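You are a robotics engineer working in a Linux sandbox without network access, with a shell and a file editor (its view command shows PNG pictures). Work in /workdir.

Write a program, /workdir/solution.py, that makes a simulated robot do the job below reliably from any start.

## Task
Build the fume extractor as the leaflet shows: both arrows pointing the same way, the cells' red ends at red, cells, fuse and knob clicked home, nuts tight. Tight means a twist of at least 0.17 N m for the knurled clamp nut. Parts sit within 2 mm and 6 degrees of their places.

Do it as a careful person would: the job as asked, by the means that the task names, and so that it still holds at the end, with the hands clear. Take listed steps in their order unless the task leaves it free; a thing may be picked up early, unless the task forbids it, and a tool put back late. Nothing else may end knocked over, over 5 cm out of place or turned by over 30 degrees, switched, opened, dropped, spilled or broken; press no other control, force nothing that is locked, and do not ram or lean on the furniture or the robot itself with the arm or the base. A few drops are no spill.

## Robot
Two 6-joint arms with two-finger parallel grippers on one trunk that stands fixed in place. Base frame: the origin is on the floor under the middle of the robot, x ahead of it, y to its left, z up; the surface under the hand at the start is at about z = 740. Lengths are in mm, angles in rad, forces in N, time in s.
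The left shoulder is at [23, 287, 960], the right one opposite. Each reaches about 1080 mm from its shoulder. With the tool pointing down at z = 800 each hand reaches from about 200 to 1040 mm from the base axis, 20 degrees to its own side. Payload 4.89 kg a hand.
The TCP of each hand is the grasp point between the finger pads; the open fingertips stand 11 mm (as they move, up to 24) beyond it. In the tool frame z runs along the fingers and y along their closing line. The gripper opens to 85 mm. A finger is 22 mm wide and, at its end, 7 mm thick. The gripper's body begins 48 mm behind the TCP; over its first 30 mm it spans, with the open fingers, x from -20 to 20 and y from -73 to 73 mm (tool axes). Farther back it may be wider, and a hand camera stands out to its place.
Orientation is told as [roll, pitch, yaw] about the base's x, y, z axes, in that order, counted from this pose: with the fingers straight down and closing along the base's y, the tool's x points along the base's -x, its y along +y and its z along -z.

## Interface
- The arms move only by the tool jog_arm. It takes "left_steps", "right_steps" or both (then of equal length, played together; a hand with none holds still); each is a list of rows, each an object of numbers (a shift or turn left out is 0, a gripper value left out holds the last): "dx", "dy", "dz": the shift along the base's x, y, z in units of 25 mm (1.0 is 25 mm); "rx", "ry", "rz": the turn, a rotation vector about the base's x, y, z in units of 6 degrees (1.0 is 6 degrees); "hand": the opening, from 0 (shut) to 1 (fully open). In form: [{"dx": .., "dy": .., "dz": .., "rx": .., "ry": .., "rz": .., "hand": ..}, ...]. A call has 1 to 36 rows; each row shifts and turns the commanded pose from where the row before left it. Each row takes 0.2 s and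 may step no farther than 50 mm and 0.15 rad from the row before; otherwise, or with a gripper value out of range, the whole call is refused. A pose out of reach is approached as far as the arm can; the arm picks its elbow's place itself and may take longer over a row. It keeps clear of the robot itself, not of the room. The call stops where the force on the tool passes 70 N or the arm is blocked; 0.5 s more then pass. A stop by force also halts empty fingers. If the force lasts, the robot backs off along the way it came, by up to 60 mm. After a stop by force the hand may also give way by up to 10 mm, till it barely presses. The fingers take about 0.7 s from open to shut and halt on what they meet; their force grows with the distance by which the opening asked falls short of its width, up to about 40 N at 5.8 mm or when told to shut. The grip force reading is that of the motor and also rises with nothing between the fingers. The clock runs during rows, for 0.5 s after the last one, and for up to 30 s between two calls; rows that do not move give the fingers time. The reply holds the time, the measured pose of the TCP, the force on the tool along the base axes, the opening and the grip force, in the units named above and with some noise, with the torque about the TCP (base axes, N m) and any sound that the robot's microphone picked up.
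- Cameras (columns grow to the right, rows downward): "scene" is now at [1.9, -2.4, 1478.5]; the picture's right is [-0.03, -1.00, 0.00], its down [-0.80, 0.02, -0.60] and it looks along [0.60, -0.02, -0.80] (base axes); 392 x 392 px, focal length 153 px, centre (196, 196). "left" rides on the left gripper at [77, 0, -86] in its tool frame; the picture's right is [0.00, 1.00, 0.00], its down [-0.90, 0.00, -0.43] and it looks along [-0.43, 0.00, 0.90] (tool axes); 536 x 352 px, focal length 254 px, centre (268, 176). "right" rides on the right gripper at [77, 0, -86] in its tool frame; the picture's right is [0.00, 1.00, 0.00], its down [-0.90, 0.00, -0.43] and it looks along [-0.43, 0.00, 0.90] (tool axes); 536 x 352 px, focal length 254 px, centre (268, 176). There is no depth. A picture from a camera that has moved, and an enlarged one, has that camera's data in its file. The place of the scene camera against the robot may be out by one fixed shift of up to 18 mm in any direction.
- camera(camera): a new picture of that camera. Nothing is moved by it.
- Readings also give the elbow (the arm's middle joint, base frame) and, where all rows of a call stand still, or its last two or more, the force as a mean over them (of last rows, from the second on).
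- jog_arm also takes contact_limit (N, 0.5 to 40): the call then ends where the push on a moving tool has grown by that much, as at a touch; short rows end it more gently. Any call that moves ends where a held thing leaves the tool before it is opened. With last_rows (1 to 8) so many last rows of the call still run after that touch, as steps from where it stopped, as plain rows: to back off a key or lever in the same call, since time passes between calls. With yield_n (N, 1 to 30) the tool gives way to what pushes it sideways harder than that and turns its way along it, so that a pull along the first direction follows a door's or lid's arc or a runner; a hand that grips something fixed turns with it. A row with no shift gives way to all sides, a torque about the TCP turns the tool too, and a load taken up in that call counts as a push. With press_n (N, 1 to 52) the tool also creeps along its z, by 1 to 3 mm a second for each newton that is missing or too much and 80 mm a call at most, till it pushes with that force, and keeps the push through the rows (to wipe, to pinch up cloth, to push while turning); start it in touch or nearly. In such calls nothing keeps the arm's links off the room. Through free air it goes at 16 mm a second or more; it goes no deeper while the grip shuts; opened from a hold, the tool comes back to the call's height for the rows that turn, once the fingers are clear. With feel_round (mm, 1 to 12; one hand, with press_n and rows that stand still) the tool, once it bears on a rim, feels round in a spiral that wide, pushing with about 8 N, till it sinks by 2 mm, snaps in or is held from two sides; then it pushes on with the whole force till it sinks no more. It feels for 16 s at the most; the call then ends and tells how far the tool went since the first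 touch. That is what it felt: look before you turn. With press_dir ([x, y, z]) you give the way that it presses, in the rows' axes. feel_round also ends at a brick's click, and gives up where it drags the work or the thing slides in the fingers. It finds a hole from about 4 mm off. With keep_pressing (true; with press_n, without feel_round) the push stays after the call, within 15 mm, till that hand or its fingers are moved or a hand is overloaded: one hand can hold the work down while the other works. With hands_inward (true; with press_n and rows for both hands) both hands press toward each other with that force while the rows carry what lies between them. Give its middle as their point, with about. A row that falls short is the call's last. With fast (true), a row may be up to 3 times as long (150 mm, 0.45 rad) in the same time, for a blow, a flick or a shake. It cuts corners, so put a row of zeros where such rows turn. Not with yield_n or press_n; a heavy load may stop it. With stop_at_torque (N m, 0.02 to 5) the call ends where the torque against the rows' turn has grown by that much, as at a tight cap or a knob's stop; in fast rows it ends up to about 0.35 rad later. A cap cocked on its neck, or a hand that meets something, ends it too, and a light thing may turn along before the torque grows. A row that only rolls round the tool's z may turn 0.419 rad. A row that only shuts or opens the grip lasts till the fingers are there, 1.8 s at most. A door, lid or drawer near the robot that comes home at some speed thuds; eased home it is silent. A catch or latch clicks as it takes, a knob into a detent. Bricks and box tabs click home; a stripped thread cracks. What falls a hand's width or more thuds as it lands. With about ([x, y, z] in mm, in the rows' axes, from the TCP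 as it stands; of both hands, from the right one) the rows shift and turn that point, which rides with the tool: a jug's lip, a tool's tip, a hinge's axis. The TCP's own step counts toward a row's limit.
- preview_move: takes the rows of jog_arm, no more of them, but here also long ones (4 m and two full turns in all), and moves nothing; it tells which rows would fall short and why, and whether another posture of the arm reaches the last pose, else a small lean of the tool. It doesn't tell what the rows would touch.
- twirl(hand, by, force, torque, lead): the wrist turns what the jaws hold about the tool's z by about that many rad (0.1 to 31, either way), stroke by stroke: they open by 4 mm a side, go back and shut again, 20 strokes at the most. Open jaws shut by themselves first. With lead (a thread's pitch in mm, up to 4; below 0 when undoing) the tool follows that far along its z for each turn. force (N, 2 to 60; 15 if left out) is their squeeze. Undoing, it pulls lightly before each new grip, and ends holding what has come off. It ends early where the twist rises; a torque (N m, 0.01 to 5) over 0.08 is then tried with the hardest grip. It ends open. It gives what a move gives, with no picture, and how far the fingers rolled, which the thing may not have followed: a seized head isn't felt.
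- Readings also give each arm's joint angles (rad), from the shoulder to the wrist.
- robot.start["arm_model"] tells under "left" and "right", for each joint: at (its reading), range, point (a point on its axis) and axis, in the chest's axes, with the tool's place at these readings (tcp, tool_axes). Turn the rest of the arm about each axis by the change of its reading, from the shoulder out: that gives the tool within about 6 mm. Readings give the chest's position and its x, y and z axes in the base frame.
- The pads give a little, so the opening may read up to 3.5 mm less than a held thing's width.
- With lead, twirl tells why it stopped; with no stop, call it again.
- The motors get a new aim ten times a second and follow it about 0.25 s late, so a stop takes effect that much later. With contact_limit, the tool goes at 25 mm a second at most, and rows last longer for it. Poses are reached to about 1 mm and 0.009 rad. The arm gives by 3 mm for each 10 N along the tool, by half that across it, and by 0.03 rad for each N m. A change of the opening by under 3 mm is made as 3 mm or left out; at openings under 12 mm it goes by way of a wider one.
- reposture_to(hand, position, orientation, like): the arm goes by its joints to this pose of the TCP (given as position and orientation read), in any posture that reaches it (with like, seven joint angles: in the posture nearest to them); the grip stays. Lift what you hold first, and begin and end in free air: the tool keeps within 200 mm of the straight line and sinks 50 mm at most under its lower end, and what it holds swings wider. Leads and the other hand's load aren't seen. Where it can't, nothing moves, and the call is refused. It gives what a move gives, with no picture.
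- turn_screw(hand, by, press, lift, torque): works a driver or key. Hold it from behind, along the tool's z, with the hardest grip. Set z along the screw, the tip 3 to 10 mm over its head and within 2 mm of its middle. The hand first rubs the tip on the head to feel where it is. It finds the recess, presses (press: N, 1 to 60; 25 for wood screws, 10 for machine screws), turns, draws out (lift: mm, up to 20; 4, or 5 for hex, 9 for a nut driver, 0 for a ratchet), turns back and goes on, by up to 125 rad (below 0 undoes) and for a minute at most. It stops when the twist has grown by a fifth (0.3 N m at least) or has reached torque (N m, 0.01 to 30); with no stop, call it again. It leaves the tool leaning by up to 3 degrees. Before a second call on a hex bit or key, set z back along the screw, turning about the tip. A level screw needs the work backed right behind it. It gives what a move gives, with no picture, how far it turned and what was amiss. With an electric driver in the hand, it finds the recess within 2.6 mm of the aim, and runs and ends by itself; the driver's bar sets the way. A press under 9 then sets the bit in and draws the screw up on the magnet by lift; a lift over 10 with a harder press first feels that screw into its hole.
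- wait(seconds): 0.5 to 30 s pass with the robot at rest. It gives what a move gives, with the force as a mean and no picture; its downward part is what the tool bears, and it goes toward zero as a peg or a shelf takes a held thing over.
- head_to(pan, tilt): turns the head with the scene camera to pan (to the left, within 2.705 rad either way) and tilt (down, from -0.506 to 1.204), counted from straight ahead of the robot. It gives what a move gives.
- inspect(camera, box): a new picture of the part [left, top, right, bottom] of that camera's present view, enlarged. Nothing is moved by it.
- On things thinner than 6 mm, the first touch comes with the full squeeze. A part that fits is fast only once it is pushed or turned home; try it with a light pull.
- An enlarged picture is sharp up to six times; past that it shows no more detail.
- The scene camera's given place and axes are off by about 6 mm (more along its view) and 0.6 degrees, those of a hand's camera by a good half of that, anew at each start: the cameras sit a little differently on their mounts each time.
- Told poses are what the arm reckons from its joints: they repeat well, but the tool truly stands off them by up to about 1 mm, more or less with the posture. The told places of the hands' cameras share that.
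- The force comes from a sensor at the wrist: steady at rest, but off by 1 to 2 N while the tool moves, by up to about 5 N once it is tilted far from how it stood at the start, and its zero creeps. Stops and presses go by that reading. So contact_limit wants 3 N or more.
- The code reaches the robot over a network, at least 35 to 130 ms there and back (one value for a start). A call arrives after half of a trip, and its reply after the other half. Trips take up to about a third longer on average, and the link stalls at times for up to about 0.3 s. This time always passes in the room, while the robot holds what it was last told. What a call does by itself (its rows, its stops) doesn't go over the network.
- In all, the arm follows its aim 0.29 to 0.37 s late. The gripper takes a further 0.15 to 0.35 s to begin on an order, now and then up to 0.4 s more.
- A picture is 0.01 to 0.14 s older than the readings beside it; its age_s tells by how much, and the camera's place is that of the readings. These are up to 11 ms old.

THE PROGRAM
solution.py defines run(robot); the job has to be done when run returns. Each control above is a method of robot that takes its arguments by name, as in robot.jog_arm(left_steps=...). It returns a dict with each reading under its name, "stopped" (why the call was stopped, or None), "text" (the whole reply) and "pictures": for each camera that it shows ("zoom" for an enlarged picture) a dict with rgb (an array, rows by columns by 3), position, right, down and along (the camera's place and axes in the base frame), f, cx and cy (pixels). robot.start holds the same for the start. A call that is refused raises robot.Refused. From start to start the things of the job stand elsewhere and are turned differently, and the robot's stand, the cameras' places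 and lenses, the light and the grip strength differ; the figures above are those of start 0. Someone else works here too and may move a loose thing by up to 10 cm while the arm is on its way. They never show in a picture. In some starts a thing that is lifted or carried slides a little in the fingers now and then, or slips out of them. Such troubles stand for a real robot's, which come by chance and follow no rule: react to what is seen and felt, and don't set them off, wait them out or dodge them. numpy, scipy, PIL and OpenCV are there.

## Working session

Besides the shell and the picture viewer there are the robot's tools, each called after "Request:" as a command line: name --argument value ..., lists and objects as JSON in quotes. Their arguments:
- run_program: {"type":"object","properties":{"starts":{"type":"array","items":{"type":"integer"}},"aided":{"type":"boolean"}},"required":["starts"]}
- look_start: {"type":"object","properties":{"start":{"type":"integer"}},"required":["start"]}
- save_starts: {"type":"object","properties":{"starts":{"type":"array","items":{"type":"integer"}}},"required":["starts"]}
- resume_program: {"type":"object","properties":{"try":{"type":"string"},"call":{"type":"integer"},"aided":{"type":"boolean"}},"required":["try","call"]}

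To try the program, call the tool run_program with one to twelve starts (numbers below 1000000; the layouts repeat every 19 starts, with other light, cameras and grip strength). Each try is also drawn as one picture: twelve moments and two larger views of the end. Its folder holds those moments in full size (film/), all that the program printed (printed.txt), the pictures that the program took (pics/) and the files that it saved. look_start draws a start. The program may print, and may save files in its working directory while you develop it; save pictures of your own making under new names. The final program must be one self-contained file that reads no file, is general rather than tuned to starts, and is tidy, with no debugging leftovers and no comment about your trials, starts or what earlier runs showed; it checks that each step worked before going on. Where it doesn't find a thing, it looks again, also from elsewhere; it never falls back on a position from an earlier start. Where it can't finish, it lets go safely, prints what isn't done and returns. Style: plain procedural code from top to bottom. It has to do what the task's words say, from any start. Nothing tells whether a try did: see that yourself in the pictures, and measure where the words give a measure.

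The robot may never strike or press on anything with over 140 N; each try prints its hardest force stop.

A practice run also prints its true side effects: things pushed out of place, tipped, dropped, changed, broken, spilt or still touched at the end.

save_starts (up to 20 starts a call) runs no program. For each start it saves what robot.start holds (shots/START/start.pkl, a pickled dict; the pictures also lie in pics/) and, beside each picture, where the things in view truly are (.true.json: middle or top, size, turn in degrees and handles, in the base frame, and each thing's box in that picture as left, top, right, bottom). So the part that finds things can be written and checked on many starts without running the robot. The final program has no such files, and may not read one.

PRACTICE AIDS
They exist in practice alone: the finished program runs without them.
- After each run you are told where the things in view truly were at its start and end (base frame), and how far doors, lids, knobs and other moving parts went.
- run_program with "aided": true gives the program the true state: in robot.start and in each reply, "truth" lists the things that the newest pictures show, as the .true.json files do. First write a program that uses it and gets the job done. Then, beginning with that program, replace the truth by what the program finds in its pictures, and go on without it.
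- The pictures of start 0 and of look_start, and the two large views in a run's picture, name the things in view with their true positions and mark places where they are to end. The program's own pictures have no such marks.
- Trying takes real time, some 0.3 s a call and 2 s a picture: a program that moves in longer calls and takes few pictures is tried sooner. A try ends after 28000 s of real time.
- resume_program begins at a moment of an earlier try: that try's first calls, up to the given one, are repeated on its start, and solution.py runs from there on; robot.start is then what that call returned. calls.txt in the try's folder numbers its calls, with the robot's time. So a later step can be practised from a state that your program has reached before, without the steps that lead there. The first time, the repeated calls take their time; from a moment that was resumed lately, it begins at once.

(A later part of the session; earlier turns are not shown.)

```bash
cd /workdir; cat src/f_start.py
```

```text
def find_housing():
    """The housing's pose, if a hand's camera shows it from where it is."""
    paint = [("orange", *skin(HOUSING.corners[0])), ("black", *skin(HOUSING.corners[1]))]
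    for view in sorted((picture(hand) for hand in SIDE), key=lambda view: -tint(view, "orange").sum()):
        pixel = biggest_blob(cv2.morphologyEx(tint(view, "orange"), cv2.MORPH_OPEN, np.ones((3, 3))))
        if pixel is not None:
            place = on_level(view, pixel, TABLE + 30) - 20 * Z
            rough = [match(HOUSING, paint, frame(place) @ turn(Z, yaw), [view], 5, (9, 9, 2)) for yaw in range(0, 360, 6)]
            T = match(HOUSING, paint, max(rough, key=lambda r: r[0])[1], [view], 2, (3, 3, 4))[1]
            found = fit(HOUSING, T, [view], (5, 5, 5, 0.5, 0.5, 3))
            if found.support > 0.25:
                return found.T
    return None


def wake(robot):
    S.robot, S.now, S.working, S.held, S.parts, S.misses, S.clicks = robot, robot.start, "right", None, [], [], 0
    S.offset, S.sites = {hand: np.zeros(3) for hand in SIDE}, {}
    S.cloth = np.zeros(MAP_SIZE, np.float32)
    S.gain = {hand: 190 / np.median(np.reshape(robot.start["pictures"][hand]["rgb"][:200], (-1, 3)), 0) for hand in SIDE}
    MOUNT.update({hand: np.eye(4) for hand in SIDE})


def get_ready():
    """Finds the housing and trues both cameras on it. Tells whether that worked."""
    pads = {hand: [pads_seen(hand)] for hand in SIDE}
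    S.housing = S.board = np.eye(4)
    for hand in SIDE:
        true_camera(hand, pads[hand], [])
    found = find_housing()
    for ahead, aside in ((560, 180), (460, 260), (660, 260)):
        if found is None:
            for hand in SIDE:
                move(hand, shift(ahead, SIDE[hand] * aside, TABLE + 380) @ DOWN, rest=2)
            found = find_housing()
    if found is None:
        return False
    S.housing = S.board = found
    for hand in SIDE:
        sightings = []
        for yaw, tilt in ((-90, 0), (-45, 15), (0, 0), (45, 15), (90, 0)):
            goal = aimed(carry(S.housing, 30 * Z), 240, yaw, tilt)
            if in_free_air(obstacles(), hand, goal, 85) and travel(hand, goal, rest=3):
                sightings.append(housing_seen(hand, 2.0, (3, 3, 3, 1, 1, 1)))
        sightings = [sighting for sighting in sightings if sighting.support > 0.3]
        if len(sightings) < 2:
            return False
        pads[hand].append(pads_seen(hand))
        true_camera(hand, [p for p in pads[hand] if p.support > 0.3], sightings)
    return True


# ---------------------------------------------------------------- finding the loose parts

LOOKOUTS = [(10, -170, 70), (-110, 0, 0), (10, 170, -70), (-190, -200, -20), (-190, 200, 20),
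            (50, 0, 110), (50, 0, -110), (60, 280, 10), (60, -280, -10), (-260, 0, 90)]
SEARCH_ORDER = [CELL, CARBON, DUST, COVER, FAN, KNOB, FUSE, NUT, PLEATED, GUARD]
SURE, FAIR, POOR = 0.7, 0.5, 0.3  # how well a find agrees with the pictures


def loose_parts():
    return [part for part in S.parts if not part.built]


def lose(part, last):
    """Notes that it is no longer known where the part is."""
    part.T, part.worth, part.last = None, 0.0, last


def silhouette(view, models, grow=2):
    """Where the view shows these models."""
    mask, eye = np.zeros(view.rgb.shape[:2], np.uint8), inv(eye_of(view))
    for model, T, *_ in models:
        for corners in model.corners:
            corners = carry(T, corners)
            if carry(eye, corners)[:, 2].min() > 5:
                cv2.fillConvexPoly(mask, cv2.convexHull(np.clip(project(view, corners), -9999, 9999).astype(np.int32)), 1)
    return cv2.dilate(mask, np.ones((2 * grow + 1,) * 2)) > 0


def cloth_in(view):
    """Large coloured patches that are no part of the kit."""
    mask = (tint(view, "cloth") > tint(view, "blue")) & ~silhouette(view, things() + view.blinds)
    width = int(view.f * 22 / (view.told[2, 3] - table_height()))
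    seeds = cv2.erode(mask.astype(np.uint8), np.ones((width, width))) > 0
    labels = cv2.connectedComponents(cv2.morphologyEx(mask.astype(np.uint8), cv2.MORPH_OPEN, np.ones((5, 5))))[1]
    return np.isin(labels, labels[seeds]) & (labels > 0)


def map_cloth(views):
    """Notes where cloth lies about, as heaps that rise from their edges."""
    places = map_places(np.arange(0, MAP_SIZE[0], 2), np.arange(0, MAP_SIZE[1], 2))
    points = np.dstack([places, np.full(places.shape[:2], table_height() + 3)])
    yes, no = np.zeros((2, *places.shape[:2]), bool)
    for view in views:
        pixels = project(view, points)
        shown = inside(view, pixels) & (sample(silhouette(view, things()[2:] + view.blinds).astype(np.uint8), pixels) == 0)
        cloth = sample(cloth_in(view).astype(np.uint8), pixels) > 0
        yes, no = yes | shown & cloth, no | shown & ~cloth
    inward = 2 * cv2.distanceTransform((yes & ~no).astype(np.uint8), cv2.DIST_L2, 3)
    S.cloth = cv2.resize(np.minimum(1.3 * inward, 75), MAP_SIZE[::-1])


def surface_under(view, pixel, heights, above):
    """The place on the surface that a thing rests on, whose middle is seen at this pixel so far above it."""
    origin, ray = sight(view, pixel)
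    points = origin + ray * np.arange(60, 1200, 2.0)[:, None]
    ground = heights[map_cell(points)]
    first = np.argmax(points[:, 2] < ground + above)
    return np.r_[points[first, :2], ground[first]]


def taken(point, within):
    """Whether a known part has its middle near the point."""
    return any(np.linalg.norm(carry(part.T, part.kind.middle) - point) < within for part in S.parts if part.T is not None)


def free_berths(kind):
    """The poses that a part has in those of the board's places for it which hold no known part."""
    return [S.board @ T for T in kind.berths if not taken(carry(S.board @ T, kind.middle), 20)]


def in_sight(view, points):
    """The share of the points that lie in the picture and behind no gripper."""
    return len(unhidden(view, points, np.arange(len(points)), ())) / len(points)


def signs_of(kind, view, in_housing):
    """How much each place of the view stands out by the part's colour, or for a colourless one by edges, where nothing known is."""
    colour, width = kind.paint[0][0], kind.size * view.f / (view.told[2, 3] - table_height())
    known = things()[2:] + view.blinds
    if not in_housing and colour not in ("purple", "yellow", "green", "blue"):
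        known += [(HOUSING, S.housing)]
    free = ~silhouette(view, known) & (cv2.dilate(cloth_in(view).astype(np.uint8), np.ones((5, 5))) == 0)
    if colour not in ("plain", "pale"):
        inner, outer = (cv2.GaussianBlur(tint(view, colour) * free, (0, 0), share * width) for share in (0.25, 0.6))
        return inner - outer, width
    free &= ~silhouette(view, [(RAISED, S.board)], 3)
    edges = np.array([cv2.GaussianBlur(np.clip(facing, 0, None) * free, (0, 0), 0.35 * width) for facing in edge_maps(view, 1)])
    return 4 * np.minimum(edges[:4], edges[4:]).max(0), width


def likely_poses(kind, view, in_housing, room):
    """Sets of rough poses to try: where such a part was last or is kept, then the places where the view suggests one."""
    signs, width = signs_of(kind, view, in_housing)
    lasts, places = [part.last for part in loose_parts() if part.kind is kind and part.last is not None], []
    for v, u in np.argwhere((signs > 0.03) & (signs == cv2.dilate(signs, np.ones((int(0.6 * width),) * 2)))):
        place = surface_under(view, (u + 0.5, v + 0.5), room[0], min(kind.size / 4, 15))
        x, y, _ = carry(inv(S.board), place)
        away = min((np.linalg.norm(place[:2] - T[:2, 3]) for T in lasts), default=0)
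        if -410 < x < 220 and abs(y) < 450:
            places.append((signs[v, u] * np.exp(-(away / 300) ** 2), place))
    places.sort(key=lambda place: -place[0])
    count = 0 if kind.thick and not lasts and not in_housing else 5
    return [[T] for T in lasts + free_berths(kind)] + [lying_at(kind, place) for _, place in places[:count]]


def resting(kind, T, view, room):
    """One view tells little of distance: slides the pose along the line of sight till the part rests on something, and rates it there."""
    points, floor = carry(T, kind.crust), cv2.erode(room[0], np.ones((5, 5)))
    ray = unit(carry(T, kind.middle) - eye_of(view)[:3, 3])
    for slide in sorted(range(-90, 91), key=abs):
        x, y = map_cell(points + slide * ray)
        heights = points[:, 2] + slide * ray[2]
        if np.mean(heights < floor[x, y] - 0.5) < 0.04 and (heights - room[2, x, y]).min() < 0.5:
            break
    level = frame(kind.middle, T[:3, :3].T)
    found = settle(kind, frame(slide * ray) @ T, [view], things(), (2, 2, 0.1, 3, 3, 3), (1.5, 1, 0.6), level)
    found.worth *= min(1.0, in_sight(view, carry(found.T, kind.crust)) / 0.9) ** 3
    return found


def seek(kind, view, in_housing):
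    """Tries to recognise the doubtful parts of a kind in enlarged pictures of the likely places."""
    parts = [part for part in loose_parts() if part.kind is kind and part.worth < SURE]
    finds = [SimpleNamespace(T=part.T, worth=part.worth) for part in parts if part.T is not None]
    for part in parts:
        part.T, part.worth = None, 0.0
    room = obstacles()
    for poses in likely_poses(kind, view, in_housing, room):
        middle = carry(poses[0], kind.middle)
        spots = middle + kind.size / 4 * box(-1, 1, -1, 1, -0.7, 0.7)
        sure = [np.linalg.norm(carry(found.T, kind.middle) - middle) for found in finds if found.worth >= SURE]
        if len(sure) < len(parts) and min(sure, default=99) > 14 and in_sight(view, spots) == 1 and not taken(middle, 8):
            close = picture(view.camera, spots, 0.5 * kind.size + 8)
            fits = recognise(kind, poses, [close], things(), 6)
            fits = [resting(kind, T, close, room) for T in [found.T for found in fits] + poses[:1]]
            for found in fits:
                if kind.thick and len(poses) > 1 and abs(found.T[:3, 1] @ unit(middle - view.told[:3, 3])) < 0.3:
                    found.worth /= 2
            finds.append(best_of(fits))
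    for found in sorted(finds, key=lambda found: -found.worth):
        middle = carry(found.T, kind.middle)
        missed = any(other is kind and np.linalg.norm(point - middle) < 10 for other, point in S.misses)
        if parts and not missed and not taken(middle, 12):
            if found.worth > FAIR:
                part = parts.pop(0)
                part.T, part.worth = found.T, found.worth
            elif found.worth > POOR:
                S.guesses.append((found.worth, kind, found.T))


def survey(wanted):
    """Looks for all loose parts anew; for those of the wanted kind, from as many places as it takes."""
    views, S.guesses = [], []
    for part in loose_parts():
        lose(part, part.last if part.T is None else part.T)
    for count, (x, y, yaw) in enumerate(LOOKOUTS):
        doubtful = [part.kind for part in loose_parts() if part.worth < (SURE if count < 3 else FAIR)]
        kinds = [kind for kind in SEARCH_ORDER if (count < 5 or kind is wanted) and any(kind is other for other in doubtful)]
        point = carry(S.board, (x, y, 0))
        hand, goal = hand_for(point), aimed(point, 380, yaw, -10)
        if (kinds or count < 3) and posture(hand, goal).good and travel(hand, goal, FULL_OPENING, rest=2):
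            views.append(picture(hand))
            for kind in kinds:
                seek(kind, views[-1], count >= 3)
        if count == 2:
            map_cloth(views)
    missing = [part for part in loose_parts() if part.T is None and part.kind is wanted]
    guesses = sorted((guess for guess in S.guesses if guess[1] is wanted), key=lambda guess: -guess[0])
    if missing and guesses:
        missing[0].T = guesses[0][2]
    elif missing:
        S.misses.clear()


def steadied(kind, T):
    """The pose of a small part, set level if it is so within what can be measured."""
    up = max((side * T[:3, k] for side in (-1, 1) for k in range(3)), key=lambda axis: axis[2])
    if kind.size > 30 or angle(up, Z) > 2.5:
        return T
    return about(carry(T, kind.middle), nudge(np.r_[0, 0, 0, np.cross(up, Z)]), T)


def study(part, least):
    """Measures the part from close by. Tells whether it is there, with at least this agreement."""
    kind, others, first = part.kind, things(part), part.T
    for _ in range(2):
        middle, views = carry(part.T, kind.middle), look_at(part)
        if not views:
            break
        place = np.r_[middle[:2], obstacles(part)[0][map_cell(middle)]]
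        rough = lying_at(kind, place) + [shift(z=up) @ part.T for up in (-12, 12, 24)]
        near = best_of([settle(kind, part.T, views, others)] + recognise(kind, [part.T], views, others, 3))
        far = best_of(recognise(kind, rough, views, others, 5))
        found = far if far.worth > near.worth + 0.03 else near
        part.T, part.worth = steadied(kind, found.T), found.worth
        if found.worth < POOR or found.worth > 0.8 or np.linalg.norm(carry(part.T, kind.middle) - middle) < 5:
            break
    T, worth = part.T, part.worth
    lose(part, first)
    if not views or worth < least or taken(carry(T, kind.middle), 8):
        S.misses.append((kind, carry(first, kind.middle)))
        return False
    part.T, part.worth = T, worth
    return True
```

```bash
cd /workdir; cat src/g_plan.py src/h_jobs.py
```

```text
# ---------------------------------------------------------------- choosing how to take a part and set it down

BACK = 14.0  # how far the fingers go in and out along their length
PUSH = hold(np.zeros(3), X, -Z, 0)[0]


def levelled(kind, T):
    """The pose of a lying round part, rolled so that its x axis is level."""
    if kind.round_about is None or kind is NUT or abs(T[2, :3] @ kind.round_about) > 0.7:
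        return T
    return min((T @ turn(kind.round_about, degrees) for degrees in range(180)), key=lambda rolled: abs(rolled[2, 0]))


def variants(kind, T):
    return [T @ same for same in kind.alike]


def best_reach(room, hand, poses, way, shorts):
    """The easiest of the part's poses to have the hand at, with the fingers shut on it and open beside it.
    shorts: how far above that pose the hand may stay."""
    options, best = [], SimpleNamespace(cost=np.inf)
    for P in poses:
        T = P @ way.G
        arm = posture(hand, T) if T[2, 2] < -np.cos(np.radians(63)) else None
        if arm is not None and arm.good and posture(hand, shift(z=70) @ T).good:
            camera_low = max(0.0, -T[2, 0])
            cost = angle(T[:3, 2], -Z) / 8 + 6 * camera_low + arm.angles[3] ** 2 / 2 + max(0.0, arm.span - 700) / 25
            options.append((cost, P, T))
    for cost, P, T in sorted(options, key=lambda option: option[0]):
        if cost + 2 >= best.cost:
            break
        for short, gap in itertools.product(shorts, (6, 4, 2.5)):
            at, wide = shift(z=short) @ T, max(12, round(way.width + 2 * gap)) if way.width else 0
            total = cost + 2 * short + 6 - gap
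            if total + 2 >= best.cost:
                continue
            fingers = np.r_[gripper(round(way.width)).fingers, gripper(wide).fingers]
            if clearance(room, carry(at, fingers)) < 0.2:
                continue
            beside = min(clearance(room, carry(shift(z=3) @ at, fingers)),
                         clearance(room, carry(at @ shift(z=-BACK), gripper(wide).fingers)))
            body = min(arm_clearance(room, hand, pose, wide) for pose in (at, at @ shift(z=-BACK)))
            total += 7 / np.clip(beside, 0.1, 3.5) + max(0.0, 6 - body)
            if beside > 0.5 and body >= 2 and total < best.cost:
                best = SimpleNamespace(cost=total, P=P, short=short, wide=wide)
    return best


def spare_holds(kind, T):
    """All manner of holds on a part as it lies at T, good only for moving it to a better place."""
    holds, up, points = [], T[2, :3], kind.crust - kind.middle
    for closing in (X, Y, Z):
        across, ahead = points @ closing, unit(np.cross(closing, up))
        if abs(closing @ up) > 0.6 or np.ptp(across) > 70:
            continue
        high, half = np.cross(ahead, closing), np.abs(points @ ahead).max()
        faces = [kind.crust[side * across > (side * across).max() - 0.3] for side in (-1, 1)]
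        ground, height = kind.middle + (points @ high).min() * high, np.ptp(points @ high)
        rises = (1.3,) if height < 8 else (1.3, height / 3, height - 8)
        for degrees, side, along, rise in itertools.product((0, 30, 55), (-1, 1), np.linspace(6 - half, half + 16, 7), rises):
            for way in leaning(ground + rise * high + side * along * ahead, closing, high, side * ahead, degrees,
                               np.ptp(across), degrees / 6, height < 8):
                tip = way.G @ shift(z=fingertip(way.width))
                pressed = [p[(np.abs(p[:, 0]) < PAD_HALF - 1) & (p[:, 2] < -0.5) & (p[:, 2] > -35)]
                           for p in (carry(inv(tip), face) for face in faces)]
                if all(len(p) > 1 and np.ptp(p, axis=0).max() > 3.5 for p in pressed):
                    lever = np.vstack(pressed).mean(0) - carry(inv(tip), kind.middle)
                    way.cost, way.give = way.cost + np.hypot(lever[0], lever[2]), 0
                    holds.append(way)
    return sorted(holds, key=lambda way: way.cost)


def best_plan(part, poses, goals, shorts, holds):
    """The best hand and hold for bringing the part from one of its like poses to one of the goals, or None."""
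    room, best, least = obstacles(part), None, np.inf
    for way, hand in itertools.product(holds, SIDE):
        cost = way.cost + 2 * (S.working != hand) + 6 * sum(way is failed for failed in part.failed)
        if cost + 7 < least:
            take = best_reach(room, hand, poses, way, range(way.give + 1))
            cost += take.cost
            if cost + 4 < least:
                cost += best_reach(room, hand, goals, way, shorts).cost
                if cost < least:
                    best, least = SimpleNamespace(cost=cost, hand=hand, way=way, take=take), cost
    return best


def free_place(part):
    """A roomy place on the table in front of the board, in easy reach of both arms."""
    space = cv2.distanceTransform((obstacles(part)[0] < table_height() + 1).astype(np.uint8), cv2.DIST_L2, 3)
    places = carry(S.board, [(x, y, -BOARD) for x in (-230, -260, -290) for y in range(-200, 201, 25)])
    return max(places, key=lambda place: min(space[map_cell(place)], 75) - 0.1 * np.linalg.norm(place[:2] - (480, 0)))


def resting_poses(part, up):
    """Poses in which a part can be set down with this axis up. On its side, its top is to point away from the robot."""
    kind = part.kind
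    if kind.thick and up is Z:
        return [T for berth in free_berths(kind) for T in variants(kind, berth)]
    rest = upright(up) @ frame(-kind.middle)
    place = frame(free_place(part) - Z * carry(rest, kind.model.hull)[:, 2].min())
    yaws = (0,) if up is kind.round_about else range(120, 241, 30) if up is X else range(0, 360, 30)
    return [T for yaw in yaws for T in variants(kind, place @ turn(Z, yaw) @ rest)]


# ---------------------------------------------------------------- taking, holding and letting go

def grips(hand, width):
    return max(1.2, width - 4.5) < reading(hand, "opening") < width + 2.5


def close_in(hand, grasp, way, wide):
    """Brings the open fingers round the part; for a flat part, till they are just clear of the ground."""
    move(hand, grasp @ shift(z=-BACK), stride=10)
    if not way.low:
        return not move(hand, grasp, stride=3, rest=2, contact_limit=6) or np.linalg.norm((tool(hand) - grasp)[:3, 3]) < 2
    growth = fingertip(way.width) - fingertip(wide)
    touch = grasp @ shift(z=growth)
    if move(hand, shift(z=2) @ touch, stride=3, rest=2, contact_limit=8):
        return False
    move(hand, shift(z=-5) @ touch, stride=0.5, contact_limit=3)
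    move(hand, shift(z=0.6) @ tool(hand) @ shift(z=-growth), rest=1)
    return True


def take(part, plan):
    """Picks the part up. Where it has been moved meanwhile, or is missed, the hand comes away empty."""
    hand, way, kind, lifted = plan.hand, plan.way, part.kind, shift(z=plan.take.short)
    if not approach(hand, lifted @ plan.take.P @ way.G @ shift(z=-BACK - 6), plan.take.wide):
        return False
    view = picture(hand, carry(part.T, kind.model.hull), 8)
    level = frame(kind.middle, plan.take.P[:3, :3].T)
    found = settle(kind, plan.take.P, [view], things(part), (1, 1, 0.3, 0.3, 0.3, 1), pivot=level)
    if found.worth < 0.4 * part.worth:
        return False
    if close_in(hand, lifted @ found.T @ way.G, way, plan.take.wide):
        set_grip(hand, 0)
    if not grips(hand, way.width):
        let_go(plan.take.wide)
        return False
    G = inv(found.T) @ tool(hand)
    S.held = SimpleNamespace(kind=kind, hand=hand, width=way.width, G=G @ shift(y=inv(G)[1] @ [*kind.middle, 1]))
    lose(part, found.T)
    return not move(hand, shift(z=22) @ tool(hand), stride=6) and grips(hand, way.width)


def check_hold():
    """Measures in new pictures how the part sits in the fingers. Tells whether it is still there."""
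    held, kind, hand = S.held, S.held.kind, S.held.hand
    if not grips(hand, held.width):
        return False
    hull, others = carry(held_pose(), kind.model.hull), things()
    views = [picture(hand, hull, 9)] + side_views(hull)
    pads = tool(hand) @ shift(z=fingertip(held.width) - 5)
    slid = [about(pads[:3, 3], turn(pads[:3, 1], degrees), held_pose()) for degrees in range(-24, 25, 4)]
    rough = max((match(kind.model, kind.paint, T, views, 1.2, (8, 0, 8), others, pads[:3, :3]) for T in slid), key=lambda r: r[0])[1]
    kept, moved = (settle(kind, T, views, others, play * np.array([1, 0.4, 1, 0.6, 2.5, 0.6]), pivot=inv(T) @ pads)
                   for T, play in ((held_pose(), 0.4), (rough, 1.5)))
    found = moved if moved.worth > kept.worth + 0.02 else kept
    if found.worth > 0.2:
        held.G = inv(found.T) @ tool(hand)
    return found.worth > 0.2


def let_go(wide):
    S.held = None
    set_grip(S.working, wide)
    move(S.working, tool(S.working) @ shift(z=-BACK), stride=7)


def put_down(part):
    """Sets down whatever is in the fingers, the right way up if the hand can manage that."""
    held, hand, kind = S.held, S.held.hand, part.kind
    room, wide = obstacles(), min(FULL_OPENING, opening(hand) + 12)
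    if reading(hand, "opening") > 1.2:
        for up in kind.ups:
            reach = best_reach(room, hand, resting_poses(part, up), held, range(0, 12, 2))
            if reach.cost < np.inf and travel(hand, shift(z=40) @ reach.P @ held.G):
                wide = max(reach.wide, opening(hand) + 5)
                break
        else:
            travel(hand, frame(free_place(part) + 80 * Z - held_pose()[:3, 3]) @ tool(hand))
        points = carry(held_pose(), kind.crust)
        gap = (points[:, 2] - room[0][map_cell(points)]).min() if up is not Z or not kind.thick else 40
        if gap < 7 or not move(hand, shift(z=6 - gap) @ tool(hand), stride=5, rest=2, contact_limit=8):
            move(hand, shift(z=-14) @ tool(hand), stride=1, contact_limit=3)
    lose(part, held_pose())
    if grips(hand, held.width):
        part.T = part.last
    let_go(wide)


def best_shove(part, hand):
    """The tool's first and last pose for pushing the part from the side to where it has the most room."""
    room, crowded, fingers = obstacles(part), obstacles(), gripper(0).fingers
    points, floor = carry(shift(z=1.5) @ part.T, part.kind.crust), cv2.erode(room[0], np.ones((3, 3)))
    foot = np.r_[points.mean(0)[:2], points[:, 2].min()]
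    space = cv2.distanceTransform((room[0] < foot[2]).astype(np.uint8), cv2.DIST_L2, 3)
    options = []
    for heading, spin, aside in itertools.product(spins(Z, 24), spins(Z, 4), (0, -6, 6)):
        way = heading[:3, 0]
        behind = (frame(foot) @ heading @ shift(((points - foot) @ way).min() - gap, aside) @ spin @ PUSH.G for gap in (8, 10, 13))
        start = next((T for T in behind if clearance(crowded, carry(T, fingers)) > 1.2), None)
        for length in range(0, 0 if start is None else 60, 5):
            T, moved = frame(length * way) @ start, points + length * way
            if ((moved[:, 2] < floor[map_cell(moved)]).any() or floor[map_cell(moved.mean(0))] < floor[map_cell(foot)] - 2
                    or clearance(room, carry(T, fingers)) < 1 or arm_clearance(room, hand, T, 0) < 2):
                break
            gain = min(space[map_cell(moved)].min(), 25) - length / 20 - abs(aside) / 3 - abs(posture(hand, T).angles[3])
            options += [(gain, start, T)] * (length >= 10)
    return max(options, key=lambda option: option[0], default=(0, None, None))[1:]


def shove(part):
    """Pushes a part that the fingers cannot get round into the open. Tells whether it found a way."""
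    hand = hand_for(part.T[:3, 3])
    start, end = best_shove(part, hand)
    if start is not None and approach(hand, start, 0):
        move(hand, end, stride=2, contact_limit=5)
        part.T = frame((tool(hand) - start)[:3, 3] * (1, 1, 0)) @ part.T
        move(hand, frame(BACK * Z - 3 * unit((end - start)[:3, 3])) @ tool(hand), stride=7)
    return start is not None


def moving_plan(part):
    """A plan for setting the part down in the open, as near to the right way up as can be, or None."""
    kind, T = part.kind, levelled(part.kind, part.T)
    for spare, up in itertools.product((False, True), kind.ups):
        poses, holds = ([T], spare_holds(kind, T)) if spare else (variants(kind, T), kind.holds)
        plan = best_plan(part, poses, resting_poses(part, up), range(3), holds)
        if plan is not None:
            return plan
    return None


def in_the_way(part):
    """A loose neighbour without which the part could be moved, or None."""
    for other in loose_parts():
        T = other.T
        if other is not part and T is not None and cdist(carry(T, other.kind.crust), carry(part.T, part.kind.crust)).min() < 40:
            other.T = None
            plan = moving_plan(part)
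            other.T = T
            if plan is not None:
                return other
    return None


def rearrange(part):
    """Turns over or moves a part that cannot be built in from where it lies, or else its neighbour. Tells whether it found a way."""
    moved, plan = part, moving_plan(part)
    if plan is None:
        moved = in_the_way(part)
        plan = moving_plan(moved) if moved is not None and study(moved, FAIR) else None
    if plan is None:
        return shove(part)
    if not take(moved, plan):
        moved.failed.append(plan.way)
    if S.held is not None:
        put_down(moved)
    return True


# ---------------------------------------------------------------- building a part in

def step(name, kind, seat, entry, rest=0.0, shorts=(0,), force=0):
    """seat: the part's place in the housing's axes. entry: how high above it the part first meets its guides.
    rest: how high it sits before it is fastened. shorts: how far above the seat it may be let go. force: what clicks it home."""
    return SimpleNamespace(name=name, kind=kind, seat=seat, entry=entry, rest=rest, shorts=shorts, force=force,
                           fast=False, pushes=0)


def slot_step(name, kind, slot):
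    return step(name, kind, shift(DUCT_X, SLOTS[slot][0], 34), 61, shorts=range(0, 30 if kind.thick else 7))


STEPS = [slot_step("fan", FAN, 1), slot_step("dust filter", DUST, 4), slot_step("pleated filter", PLEATED, 3),
         slot_step("carbon filter", CARBON, 2), slot_step("outlet guard", GUARD, 0), slot_step("inlet guard", GUARD, 5),
         step("inner cell", CELL, shift(*HOLDERS[0], 17) @ shift(y=0.7), 15, 7, range(0, 7, 2), 16),
         step("outer cell", CELL, shift(*HOLDERS[1], 17) @ shift(y=0.7), 15, 7, range(0, 7, 2), 16),
         step("fuse", FUSE, shift(*SOCKET, 25.6), 6.5, 1.2, range(3), 26),
         step("knob", KNOB, shift(*SHAFT, 25.2), 10.1, 1, range(3), 16),
         step("cover", COVER, shift(DUCT_X, 0, 65.3), 8.5),
         step("near nut", NUT, shift(*STUDS[0], 69.3), 5, 3.8), step("far nut", NUT, shift(*STUDS[1], 69.3), 5, 3.8)]
TIGHT = 0.24


def height_over(seat):
    middle = S.held.kind.middle
    return carry(inv(S.housing) @ held_pose(), middle)[2] - carry(seat, middle)[2]


def line_up(seat, height):
    """Brings the held part to a height above its seat, and corrects by sight till it stands right over it."""
    hand, hull = S.held.hand, S.held.kind.model.hull
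    for _ in range(4):
        goal = S.housing @ shift(z=height) @ seat @ S.held.G
        if move(hand, shift(z=4) @ goal, stride=10) or move(hand, goal, stride=4, rest=3):
            return False
        if not check_housing() or not check_hold():
            return False
        error = carry(inv(S.housing) @ held_pose(), hull) - carry(shift(z=height) @ seat, hull)
        if np.abs(error[:, :2]).max() < 0.4 and np.abs(error[:, 2]).max() < 1.2:
            break
    return True


def sink(seat, entry, lowest):
    """Lowers the held part into its guides till it meets something or has come down to the lowest height."""
    hand = S.held.hand
    for height, stride, limit in ((entry - 6, 1, 4), (lowest + 5, 4, 8), (lowest, 1, 4)):
        way_down = height_over(seat) - max(height, lowest)
        if way_down > 0.5 and move(hand, shift(z=-way_down) @ tool(hand), stride=stride, contact_limit=limit):
            break
    return height_over(seat)


def coaxial(G):
    """Whether a nut held this way turns about its own axis with the wrist."""
    return angle(G[:3, 2], -Z) < 4 and np.linalg.norm((G @ [0, 0, fingertip(23) - 5, 1])[:2]) < 1.2


def put_in(part, job):
    """Carries the held part to its seat, fastens it if the hold allows, and lets go. Tells whether it got in."""
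    held, hand = S.held, S.held.hand
    shorts = [*job.shorts, job.shorts[-1] + 1]
    put = best_reach(obstacles(), hand, variants(job.kind, S.housing @ job.seat), held, shorts)
    if put.cost == np.inf or not travel(hand, shift(z=job.entry + 16) @ put.P @ held.G, rest=2):
        return False
    if not check_housing() or not check_hold() or (job.kind is NUT and not coaxial(held.G)):
        return False
    near = [P for P in variants(job.kind, S.housing @ job.seat) if np.linalg.norm(difference(inv(P) @ held_pose())[3:]) < 0.6]
    put = best_reach(obstacles(), hand, near, held, shorts)
    if put.cost == np.inf:
        return False
    seat, lowest, clicks = inv(S.housing) @ put.P, put.short or -2, S.clicks
    for attempt in range(3):
        if not line_up(seat, job.entry + 3):
            return False
        height = sink(seat, job.entry, lowest)
        if height > job.entry - 3 > job.rest and attempt and grips(hand, held.width):
            call("jog_arm", **{hand + "_steps": [STILL] * 3}, press_n=6, press_dir=[0, 0, -1], feel_round=2)
            press(hand, ())
            height = sink(seat, job.entry, lowest)
        if not grips(hand, held.width):
            return False
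        if height < max(job.rest, put.short) + 2.5:
            break
        move(hand, shift(z=job.entry + 7 - height) @ tool(hand), stride=6)
    else:
        return False
    if job.kind is NUT:
        job.fast = screw_down(hand)
    elif S.clicks > clicks:
        job.fast = True
    elif job.force and put.short == 0 and angle(tool(hand)[:3, 2], -Z) < 32:
        job.fast = press(hand, (job.force, 26))
    part.T, job.pushes = S.housing @ seat, 0
    let_go(put.wide if job.kind is not NUT else opening(hand))
    return True


def bring(part, job):
    """Takes the part and builds it in, or else leaves it lying better. Tells whether there was any way to take it."""
    holds = [way for way in job.kind.holds if job.kind is not NUT or coaxial(way.G)]
    poses = variants(job.kind, levelled(job.kind, part.T))
    plan = best_plan(part, poses, variants(job.kind, S.housing @ job.seat), job.shorts, holds)
    if plan is None:
        return rearrange(part)
    job.fast = False
    if not (take(part, plan) and put_in(part, job)):
        part.failed.append(plan.way)
        if S.held is not None:
            put_down(part)
    return True


def screw_down(hand):
    """Twirls the nut under the fingers. Tells whether it got tight."""
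    for _ in range(4):
        stopped = call("twirl", hand=hand, by=24, torque=TIGHT, lead=0.8)["stopped"]
        if stopped:
            return "rose to the torque" in stopped
    return False


def fasten(part, job):
    """Comes back to a part that sits in its guides: screws a nut down, and pushes any other home with the shut fingers."""
    hand, room = S.working, obstacles(part)
    if job.kind is NUT:
        way, poses = NUT.holds[0], variants(NUT, S.housing @ shift(z=misfit(part, job)[1]) @ job.seat)
    else:
        top = np.r_[carry(part.T, job.kind.middle)[:2], carry(part.T, job.kind.model.hull)[:, 2].max()]
        way, poses = PUSH, [frame(top, S.housing[:3, :3]) @ spin for spin in spins(Z, 8)]
    reach = best_reach(room, hand, poses, way, range(2))
    if reach.cost == np.inf or not approach(hand, reach.P @ way.G @ shift(z=-BACK if job.kind is NUT else -6), reach.wide):
        return
    if job.kind is NUT:
        job.fast = close_in(hand, reach.P @ way.G, way, reach.wide) and screw_down(hand)
    else:
        move(hand, tool(hand) @ shift(z=12), stride=1, contact_limit=4)
        press(hand, (job.force, 26, 36) if job.force else (8,))
        job.fast = True
    move(hand, tool(hand) @ shift(z=-BACK), stride=7)


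def misfit(part, job):
    """How far the part is off its seat: sideways, upward, and in degrees."""
    kind, T = job.kind, inv(S.housing) @ part.T
    offset = carry(T, kind.middle) - carry(job.seat, kind.middle)
    if kind.round_about is not None:
        tilt = angle(T[:3, :3] @ kind.round_about, job.seat[:3, :3] @ kind.round_about)
    else:
        tilt = np.degrees(min(np.linalg.norm(difference(inv(job.seat) @ V)[3:]) for V in variants(kind, T)))
    return np.hypot(offset[0], offset[1]), offset[2], tilt


def build_in(job):
    """Goes on from whatever it sees till a part sits fast in the seat. Tells whether it does."""
    searches = 0
    for _ in range(16):
        parts = [part for part in loose_parts() if part.kind is job.kind]
        if any(part.T is None for part in parts) and searches < 6:
            searches += 1
            survey(job.kind)
        parts = [part for part in parts if part.T is not None]
        if not parts and searches == 6:
            return False
        part = min(parts, key=lambda part: len(part.failed) + (misfit(part, job)[0] > 5) * 99, default=None)
        if part is None or not study(part, 0.55 if searches < 3 else 0.4):
            continue
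        if misfit(part, job)[0] < 10:
            check_housing()
        sideways, up, tilt = misfit(part, job)
        if sideways < 2.5 and up < 1.5 and tilt < 5 and (job.fast or not job.rest):
            part.built = True
            return True
        if sideways < 3 and tilt < 15 and up < max(job.rest + 2.5, job.entry - 6) and job.pushes < 3:
            job.pushes += 1
            fasten(part, job)
        elif not bring(part, job) or (part.T is not None and misfit(part, job)[0] > 3 and len(part.failed) % 4 == 3):
            lose(part, part.T)
    return False


def run(robot):
    wake(robot)
    if not get_ready():
        print("Not done: nothing is built, for the housing was not found.")
        return
    S.parts = [SimpleNamespace(kind=job.kind, T=None, last=None, worth=0.0, built=False, failed=[]) for job in STEPS]
    left = list(STEPS)
    while left and build_in(left[0]):
        left.pop(0)
    park(S.working)
    print("Not done: " + ", ".join(job.name for job in left) + "." if left else "The fume extractor is built.")
```

```bash
cd /workdir; ls runs/017_start38 | grep -v '^o[0-9]' ; ls runs/017_start38/film; for s in 38 40 42 44 49 52; do echo == $s; cat runs/017_start$s/printed.txt | cut -c1-600; grep -E '======= done' runs/017_start$s/log.txt | cut -c1-100; done
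```

```text
calls.txt
film
film.png
log.txt
pics
printed.txt
solution.py
state1.pkl
state10.pkl
state11.pkl
state12.pkl
state13.pkl
state2.pkl
state3.pkl
state4.pkl
state5.pkl
state6.pkl
state7.pkl
state8.pkl
state9.pkl
00_0s.png
01_55s.png
02_92s.png
03_159s.png
04_256s.png
05_361s.png
06_551s.png
07_717s.png
08_893s.png
09_1102s.png
10_1332s.png
11_1615s.png
== 38
The fume extractor is built.
t 1615 real 3073 notes survey(fan) put_down(fan) rearrange(fan) fasten(cell) take(nut) put_down(nut) rearrange(nut) put_down(nut) rearrange(nut) study(nut) survey(nut) put_down(nut) rearrange(nut)
[ 209.1 c127] ======= done fan True [ 0.32 -0.07  0.64]
[ 278.8 c175] ======= done dust filter True [ 0.29 -0.12  0.82]
[ 343.0 c218] ======= done pleated filter True [ 0.55 -0.41  0.71]
[ 402.0 c255] ======= done carbon filter True [0.66 0.21 0.75]
[ 470.1 c303] ======= done outlet guard True [ 0.68 -0.28  1.13]
[ 539.1 c351] ======= done inlet guard True [ 0.31 -0.42  0.43]
[ 666.2 c420] ======= done inner cell True [0.33 0.3  0.2 ]
[ 732.3 c458] ======= done outer cell True [ 0.41 -0.05  0.37]
[ 825.5 c517] ======= done fuse True [0.08 0.52 0.11]
[ 888.9 c551] ======= done knob True [ 0.14 -0.55  0.06]
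[ 978.2 c607] ======= done cover True [0.85 0.14 0.42]
[1300.2 c685] ======= done near nut True [ 0.23 -0.57  0.06]
[1606.9 c767] ======= done far nut True [ 0.84 -0.15  0.06]
== 40
The fume extractor is built.
t 1394 real 2579 notes survey(fan) put_down(fan) rearrange(fan) fasten(cell) put_down(fuse) rearrange(fuse) fasten(fuse)
[ 192.8 c120] ======= done fan True [ 0.5  -0.25  0.25]
[ 252.3 c158] ======= done dust filter True [ 1.11 -0.64  1.41]
[ 307.5 c191] ======= done pleated filter True [1.56 0.18 2.78]
[ 374.4 c239] ======= done carbon filter True [0.12 0.04 0.36]
[ 441.0 c287] ======= done outlet guard True [ 0.79 -0.26  0.29]
[ 507.3 c335] ======= done inlet guard True [0.44 0.03 0.27]
[ 625.1 c394] ======= done inner cell True [0.27 0.42 0.28]
[ 682.6 c427] ======= done outer cell True [0.43 0.57 0.25]
[ 813.1 c495] ======= done fuse True [0.27 0.   0.21]
[ 884.6 c545] ======= done knob True [ 0.27 -0.8   0.15]
[ 950.0 c587] ======= done cover True [0.28 0.07 0.34]
[1167.1 c626] ======= done near nut True [ 0.45 -0.64  0.14]
[1385.6 c663] ======= done far nut True [ 0.77 -0.38  0.15]
== 42
The fume extractor is built.
t 1914 real 3639 notes survey(fan) put_in(wire guard) put_down(wire guard) survey(wire guard) study(wire guard) survey(wire guard) study(wire guard) survey(wire guard) study(wire guard) survey(wire guard) take(wire guard) take(wire guard) survey(wire guard) fasten(cell) put_down(fuse) rearrange(fuse) fasten(fuse) fasten(knob) put_down(nut) rearrange(nut) put_in(nut) put_down(nut)
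[ 147.5 c89] ======= done fan True [0.14 0.02 0.11]
[ 217.6 c137] ======= done dust filter True [0.46 0.14 0.56]
[ 274.5 c170] ======= done pleated filter True [ 1.02 -0.26  2.25]
[ 341.4 c213] ======= done carbon filter True [0.44 0.64 1.29]
[ 469.7 c290] ======= done outlet guard True [ 0.33 -0.42  0.52]
[ 861.4 c511] ======= done inlet guard True [0.66 0.17 0.26]
[ 983.4 c570] ======= done inner cell True [ 0.25 -0.34  0.49]
[1045.2 c603] ======= done outer cell True [0.42 0.29 0.22]
[1196.8 c691] ======= done fuse True [ 0.36 -0.18  1.1 ]
[1286.4 c741] ======= done knob True [ 0.41 -0.73  0.07]
[1357.7 c787] ======= done cover True [ 0.26 -0.42  0.16]
[1577.7 c826] ======= done near nut True [ 0.47 -0.71  0.07]
[1907.2 c920] ======= done far nut True [ 0.65 -0.23  0.07]
== 44
The fume extractor is built.
t 1352 real 2557 notes survey(fan) fasten(cell) fasten(fuse) fasten(knob)
[ 162.9 c106] ======= done fan True [ 0.36 -0.26  0.28]
[ 231.3 c154] ======= done dust filter True [ 0.45 -0.26  0.5 ]
[ 293.9 c197] ======= done pleated filter True [0.34 0.11 0.4 ]
[ 348.9 c229] ======= done carbon filter True [0.42 0.22 1.6 ]
[ 407.9 c267] ======= done outlet guard True [0.39 0.3  0.33]
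[ 474.0 c315] ======= done inlet guard True [0.33 0.16 0.24]
[ 590.6 c374] ======= done inner cell True [0.11 0.16 0.44]
[ 658.3 c417] ======= done outer cell True [0.37 0.12 0.62]
[ 747.7 c468] ======= done fuse True [0.24 0.18 0.21]
[ 837.5 c514] ======= done knob True [ 0.5  -0.13  0.02]
[ 896.5 c550] ======= done cover True [0.67 0.33 0.16]
[1122.5 c599] ======= done near nut True [ 0.38 -0.63  0.02]
[1341.1 c649] ======= done far nut True [ 0.42 -0.52  0.03]
== 49
The fume extractor is built.
t 1426 real 2706 notes survey(fan) put_down(fan) rearrange(fan) fasten(cell) fasten(fuse) put_down(nut) rearrange(nut) put_down(nut) rearrange(nut)
[ 202.1 c114] ======= done fan True [ 0.35 -0.1   0.18]
[ 266.9 c153] ======= done dust filter True [ 0.43 -0.42  0.81]
[ 332.1 c201] ======= done pleated filter True [ 0.52 -0.65  0.27]
[ 391.6 c234] ======= done carbon filter True [ 1.21 -0.61  2.44]
[ 468.5 c284] ======= done outlet guard True [0.22 0.43 0.32]
[ 529.4 c323] ======= done inlet guard True [ 0.35 -0.7   0.33]
[ 643.0 c382] ======= done inner cell True [0.12 0.31 0.79]
[ 712.7 c430] ======= done outer cell True [0.24 0.26 0.22]
[ 803.0 c489] ======= done fuse True [0.36 0.55 0.15]
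[ 863.6 c525] ======= done knob True [ 0.4  -0.46  0.11]
[ 924.9 c566] ======= done cover True [0.55 0.16 0.24]
[1130.2 c604] ======= done near nut True [ 0.5  -0.67  0.11]
[1417.3 c676] ======= done far nut True [ 0.78 -0.79  0.11]
== 52
The fume extractor is built.
t 1528 real 2894 notes survey(fan) put_in(cell) put_down(cell) survey(cell) fasten(cell) put_down(fuse) rearrange(fuse) fasten(fuse)
[ 184.5 c113] ======= done fan True [ 0.2  -0.04  0.37]
[ 271.2 c183] ======= done dust filter True [ 0.37 -0.06  0.75]
[ 326.9 c216] ======= done pleated filter True [ 1.44 -0.08  2.27]
[ 384.8 c248] ======= done carbon filter True [ 0.41 -0.25  0.78]
[ 439.8 c281] ======= done outlet guard True [ 0.45 -0.13  0.24]
[ 505.8 c329] ======= done inlet guard True [ 0.35 -0.09  0.09]
[ 701.6 c434] ======= done inner cell True [0.38 0.43 0.45]
[ 769.6 c469] ======= done outer cell True [0.42 0.58 0.42]
[ 921.2 c564] ======= done fuse True [ 0.38 -0.09  1.14]
[ 988.1 c609] ======= done knob True [ 0.2  -0.63  0.1 ]
[1081.0 c680] ======= done cover True [ 0.38 -0.72  0.39]
[1302.1 c724] ======= done near nut True [ 0.46 -0.62  0.11]
[1520.2 c760] ======= done far nut True [ 0.34 -0.27  0.11]
```

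View /workdir/runs/017_start42/film.png

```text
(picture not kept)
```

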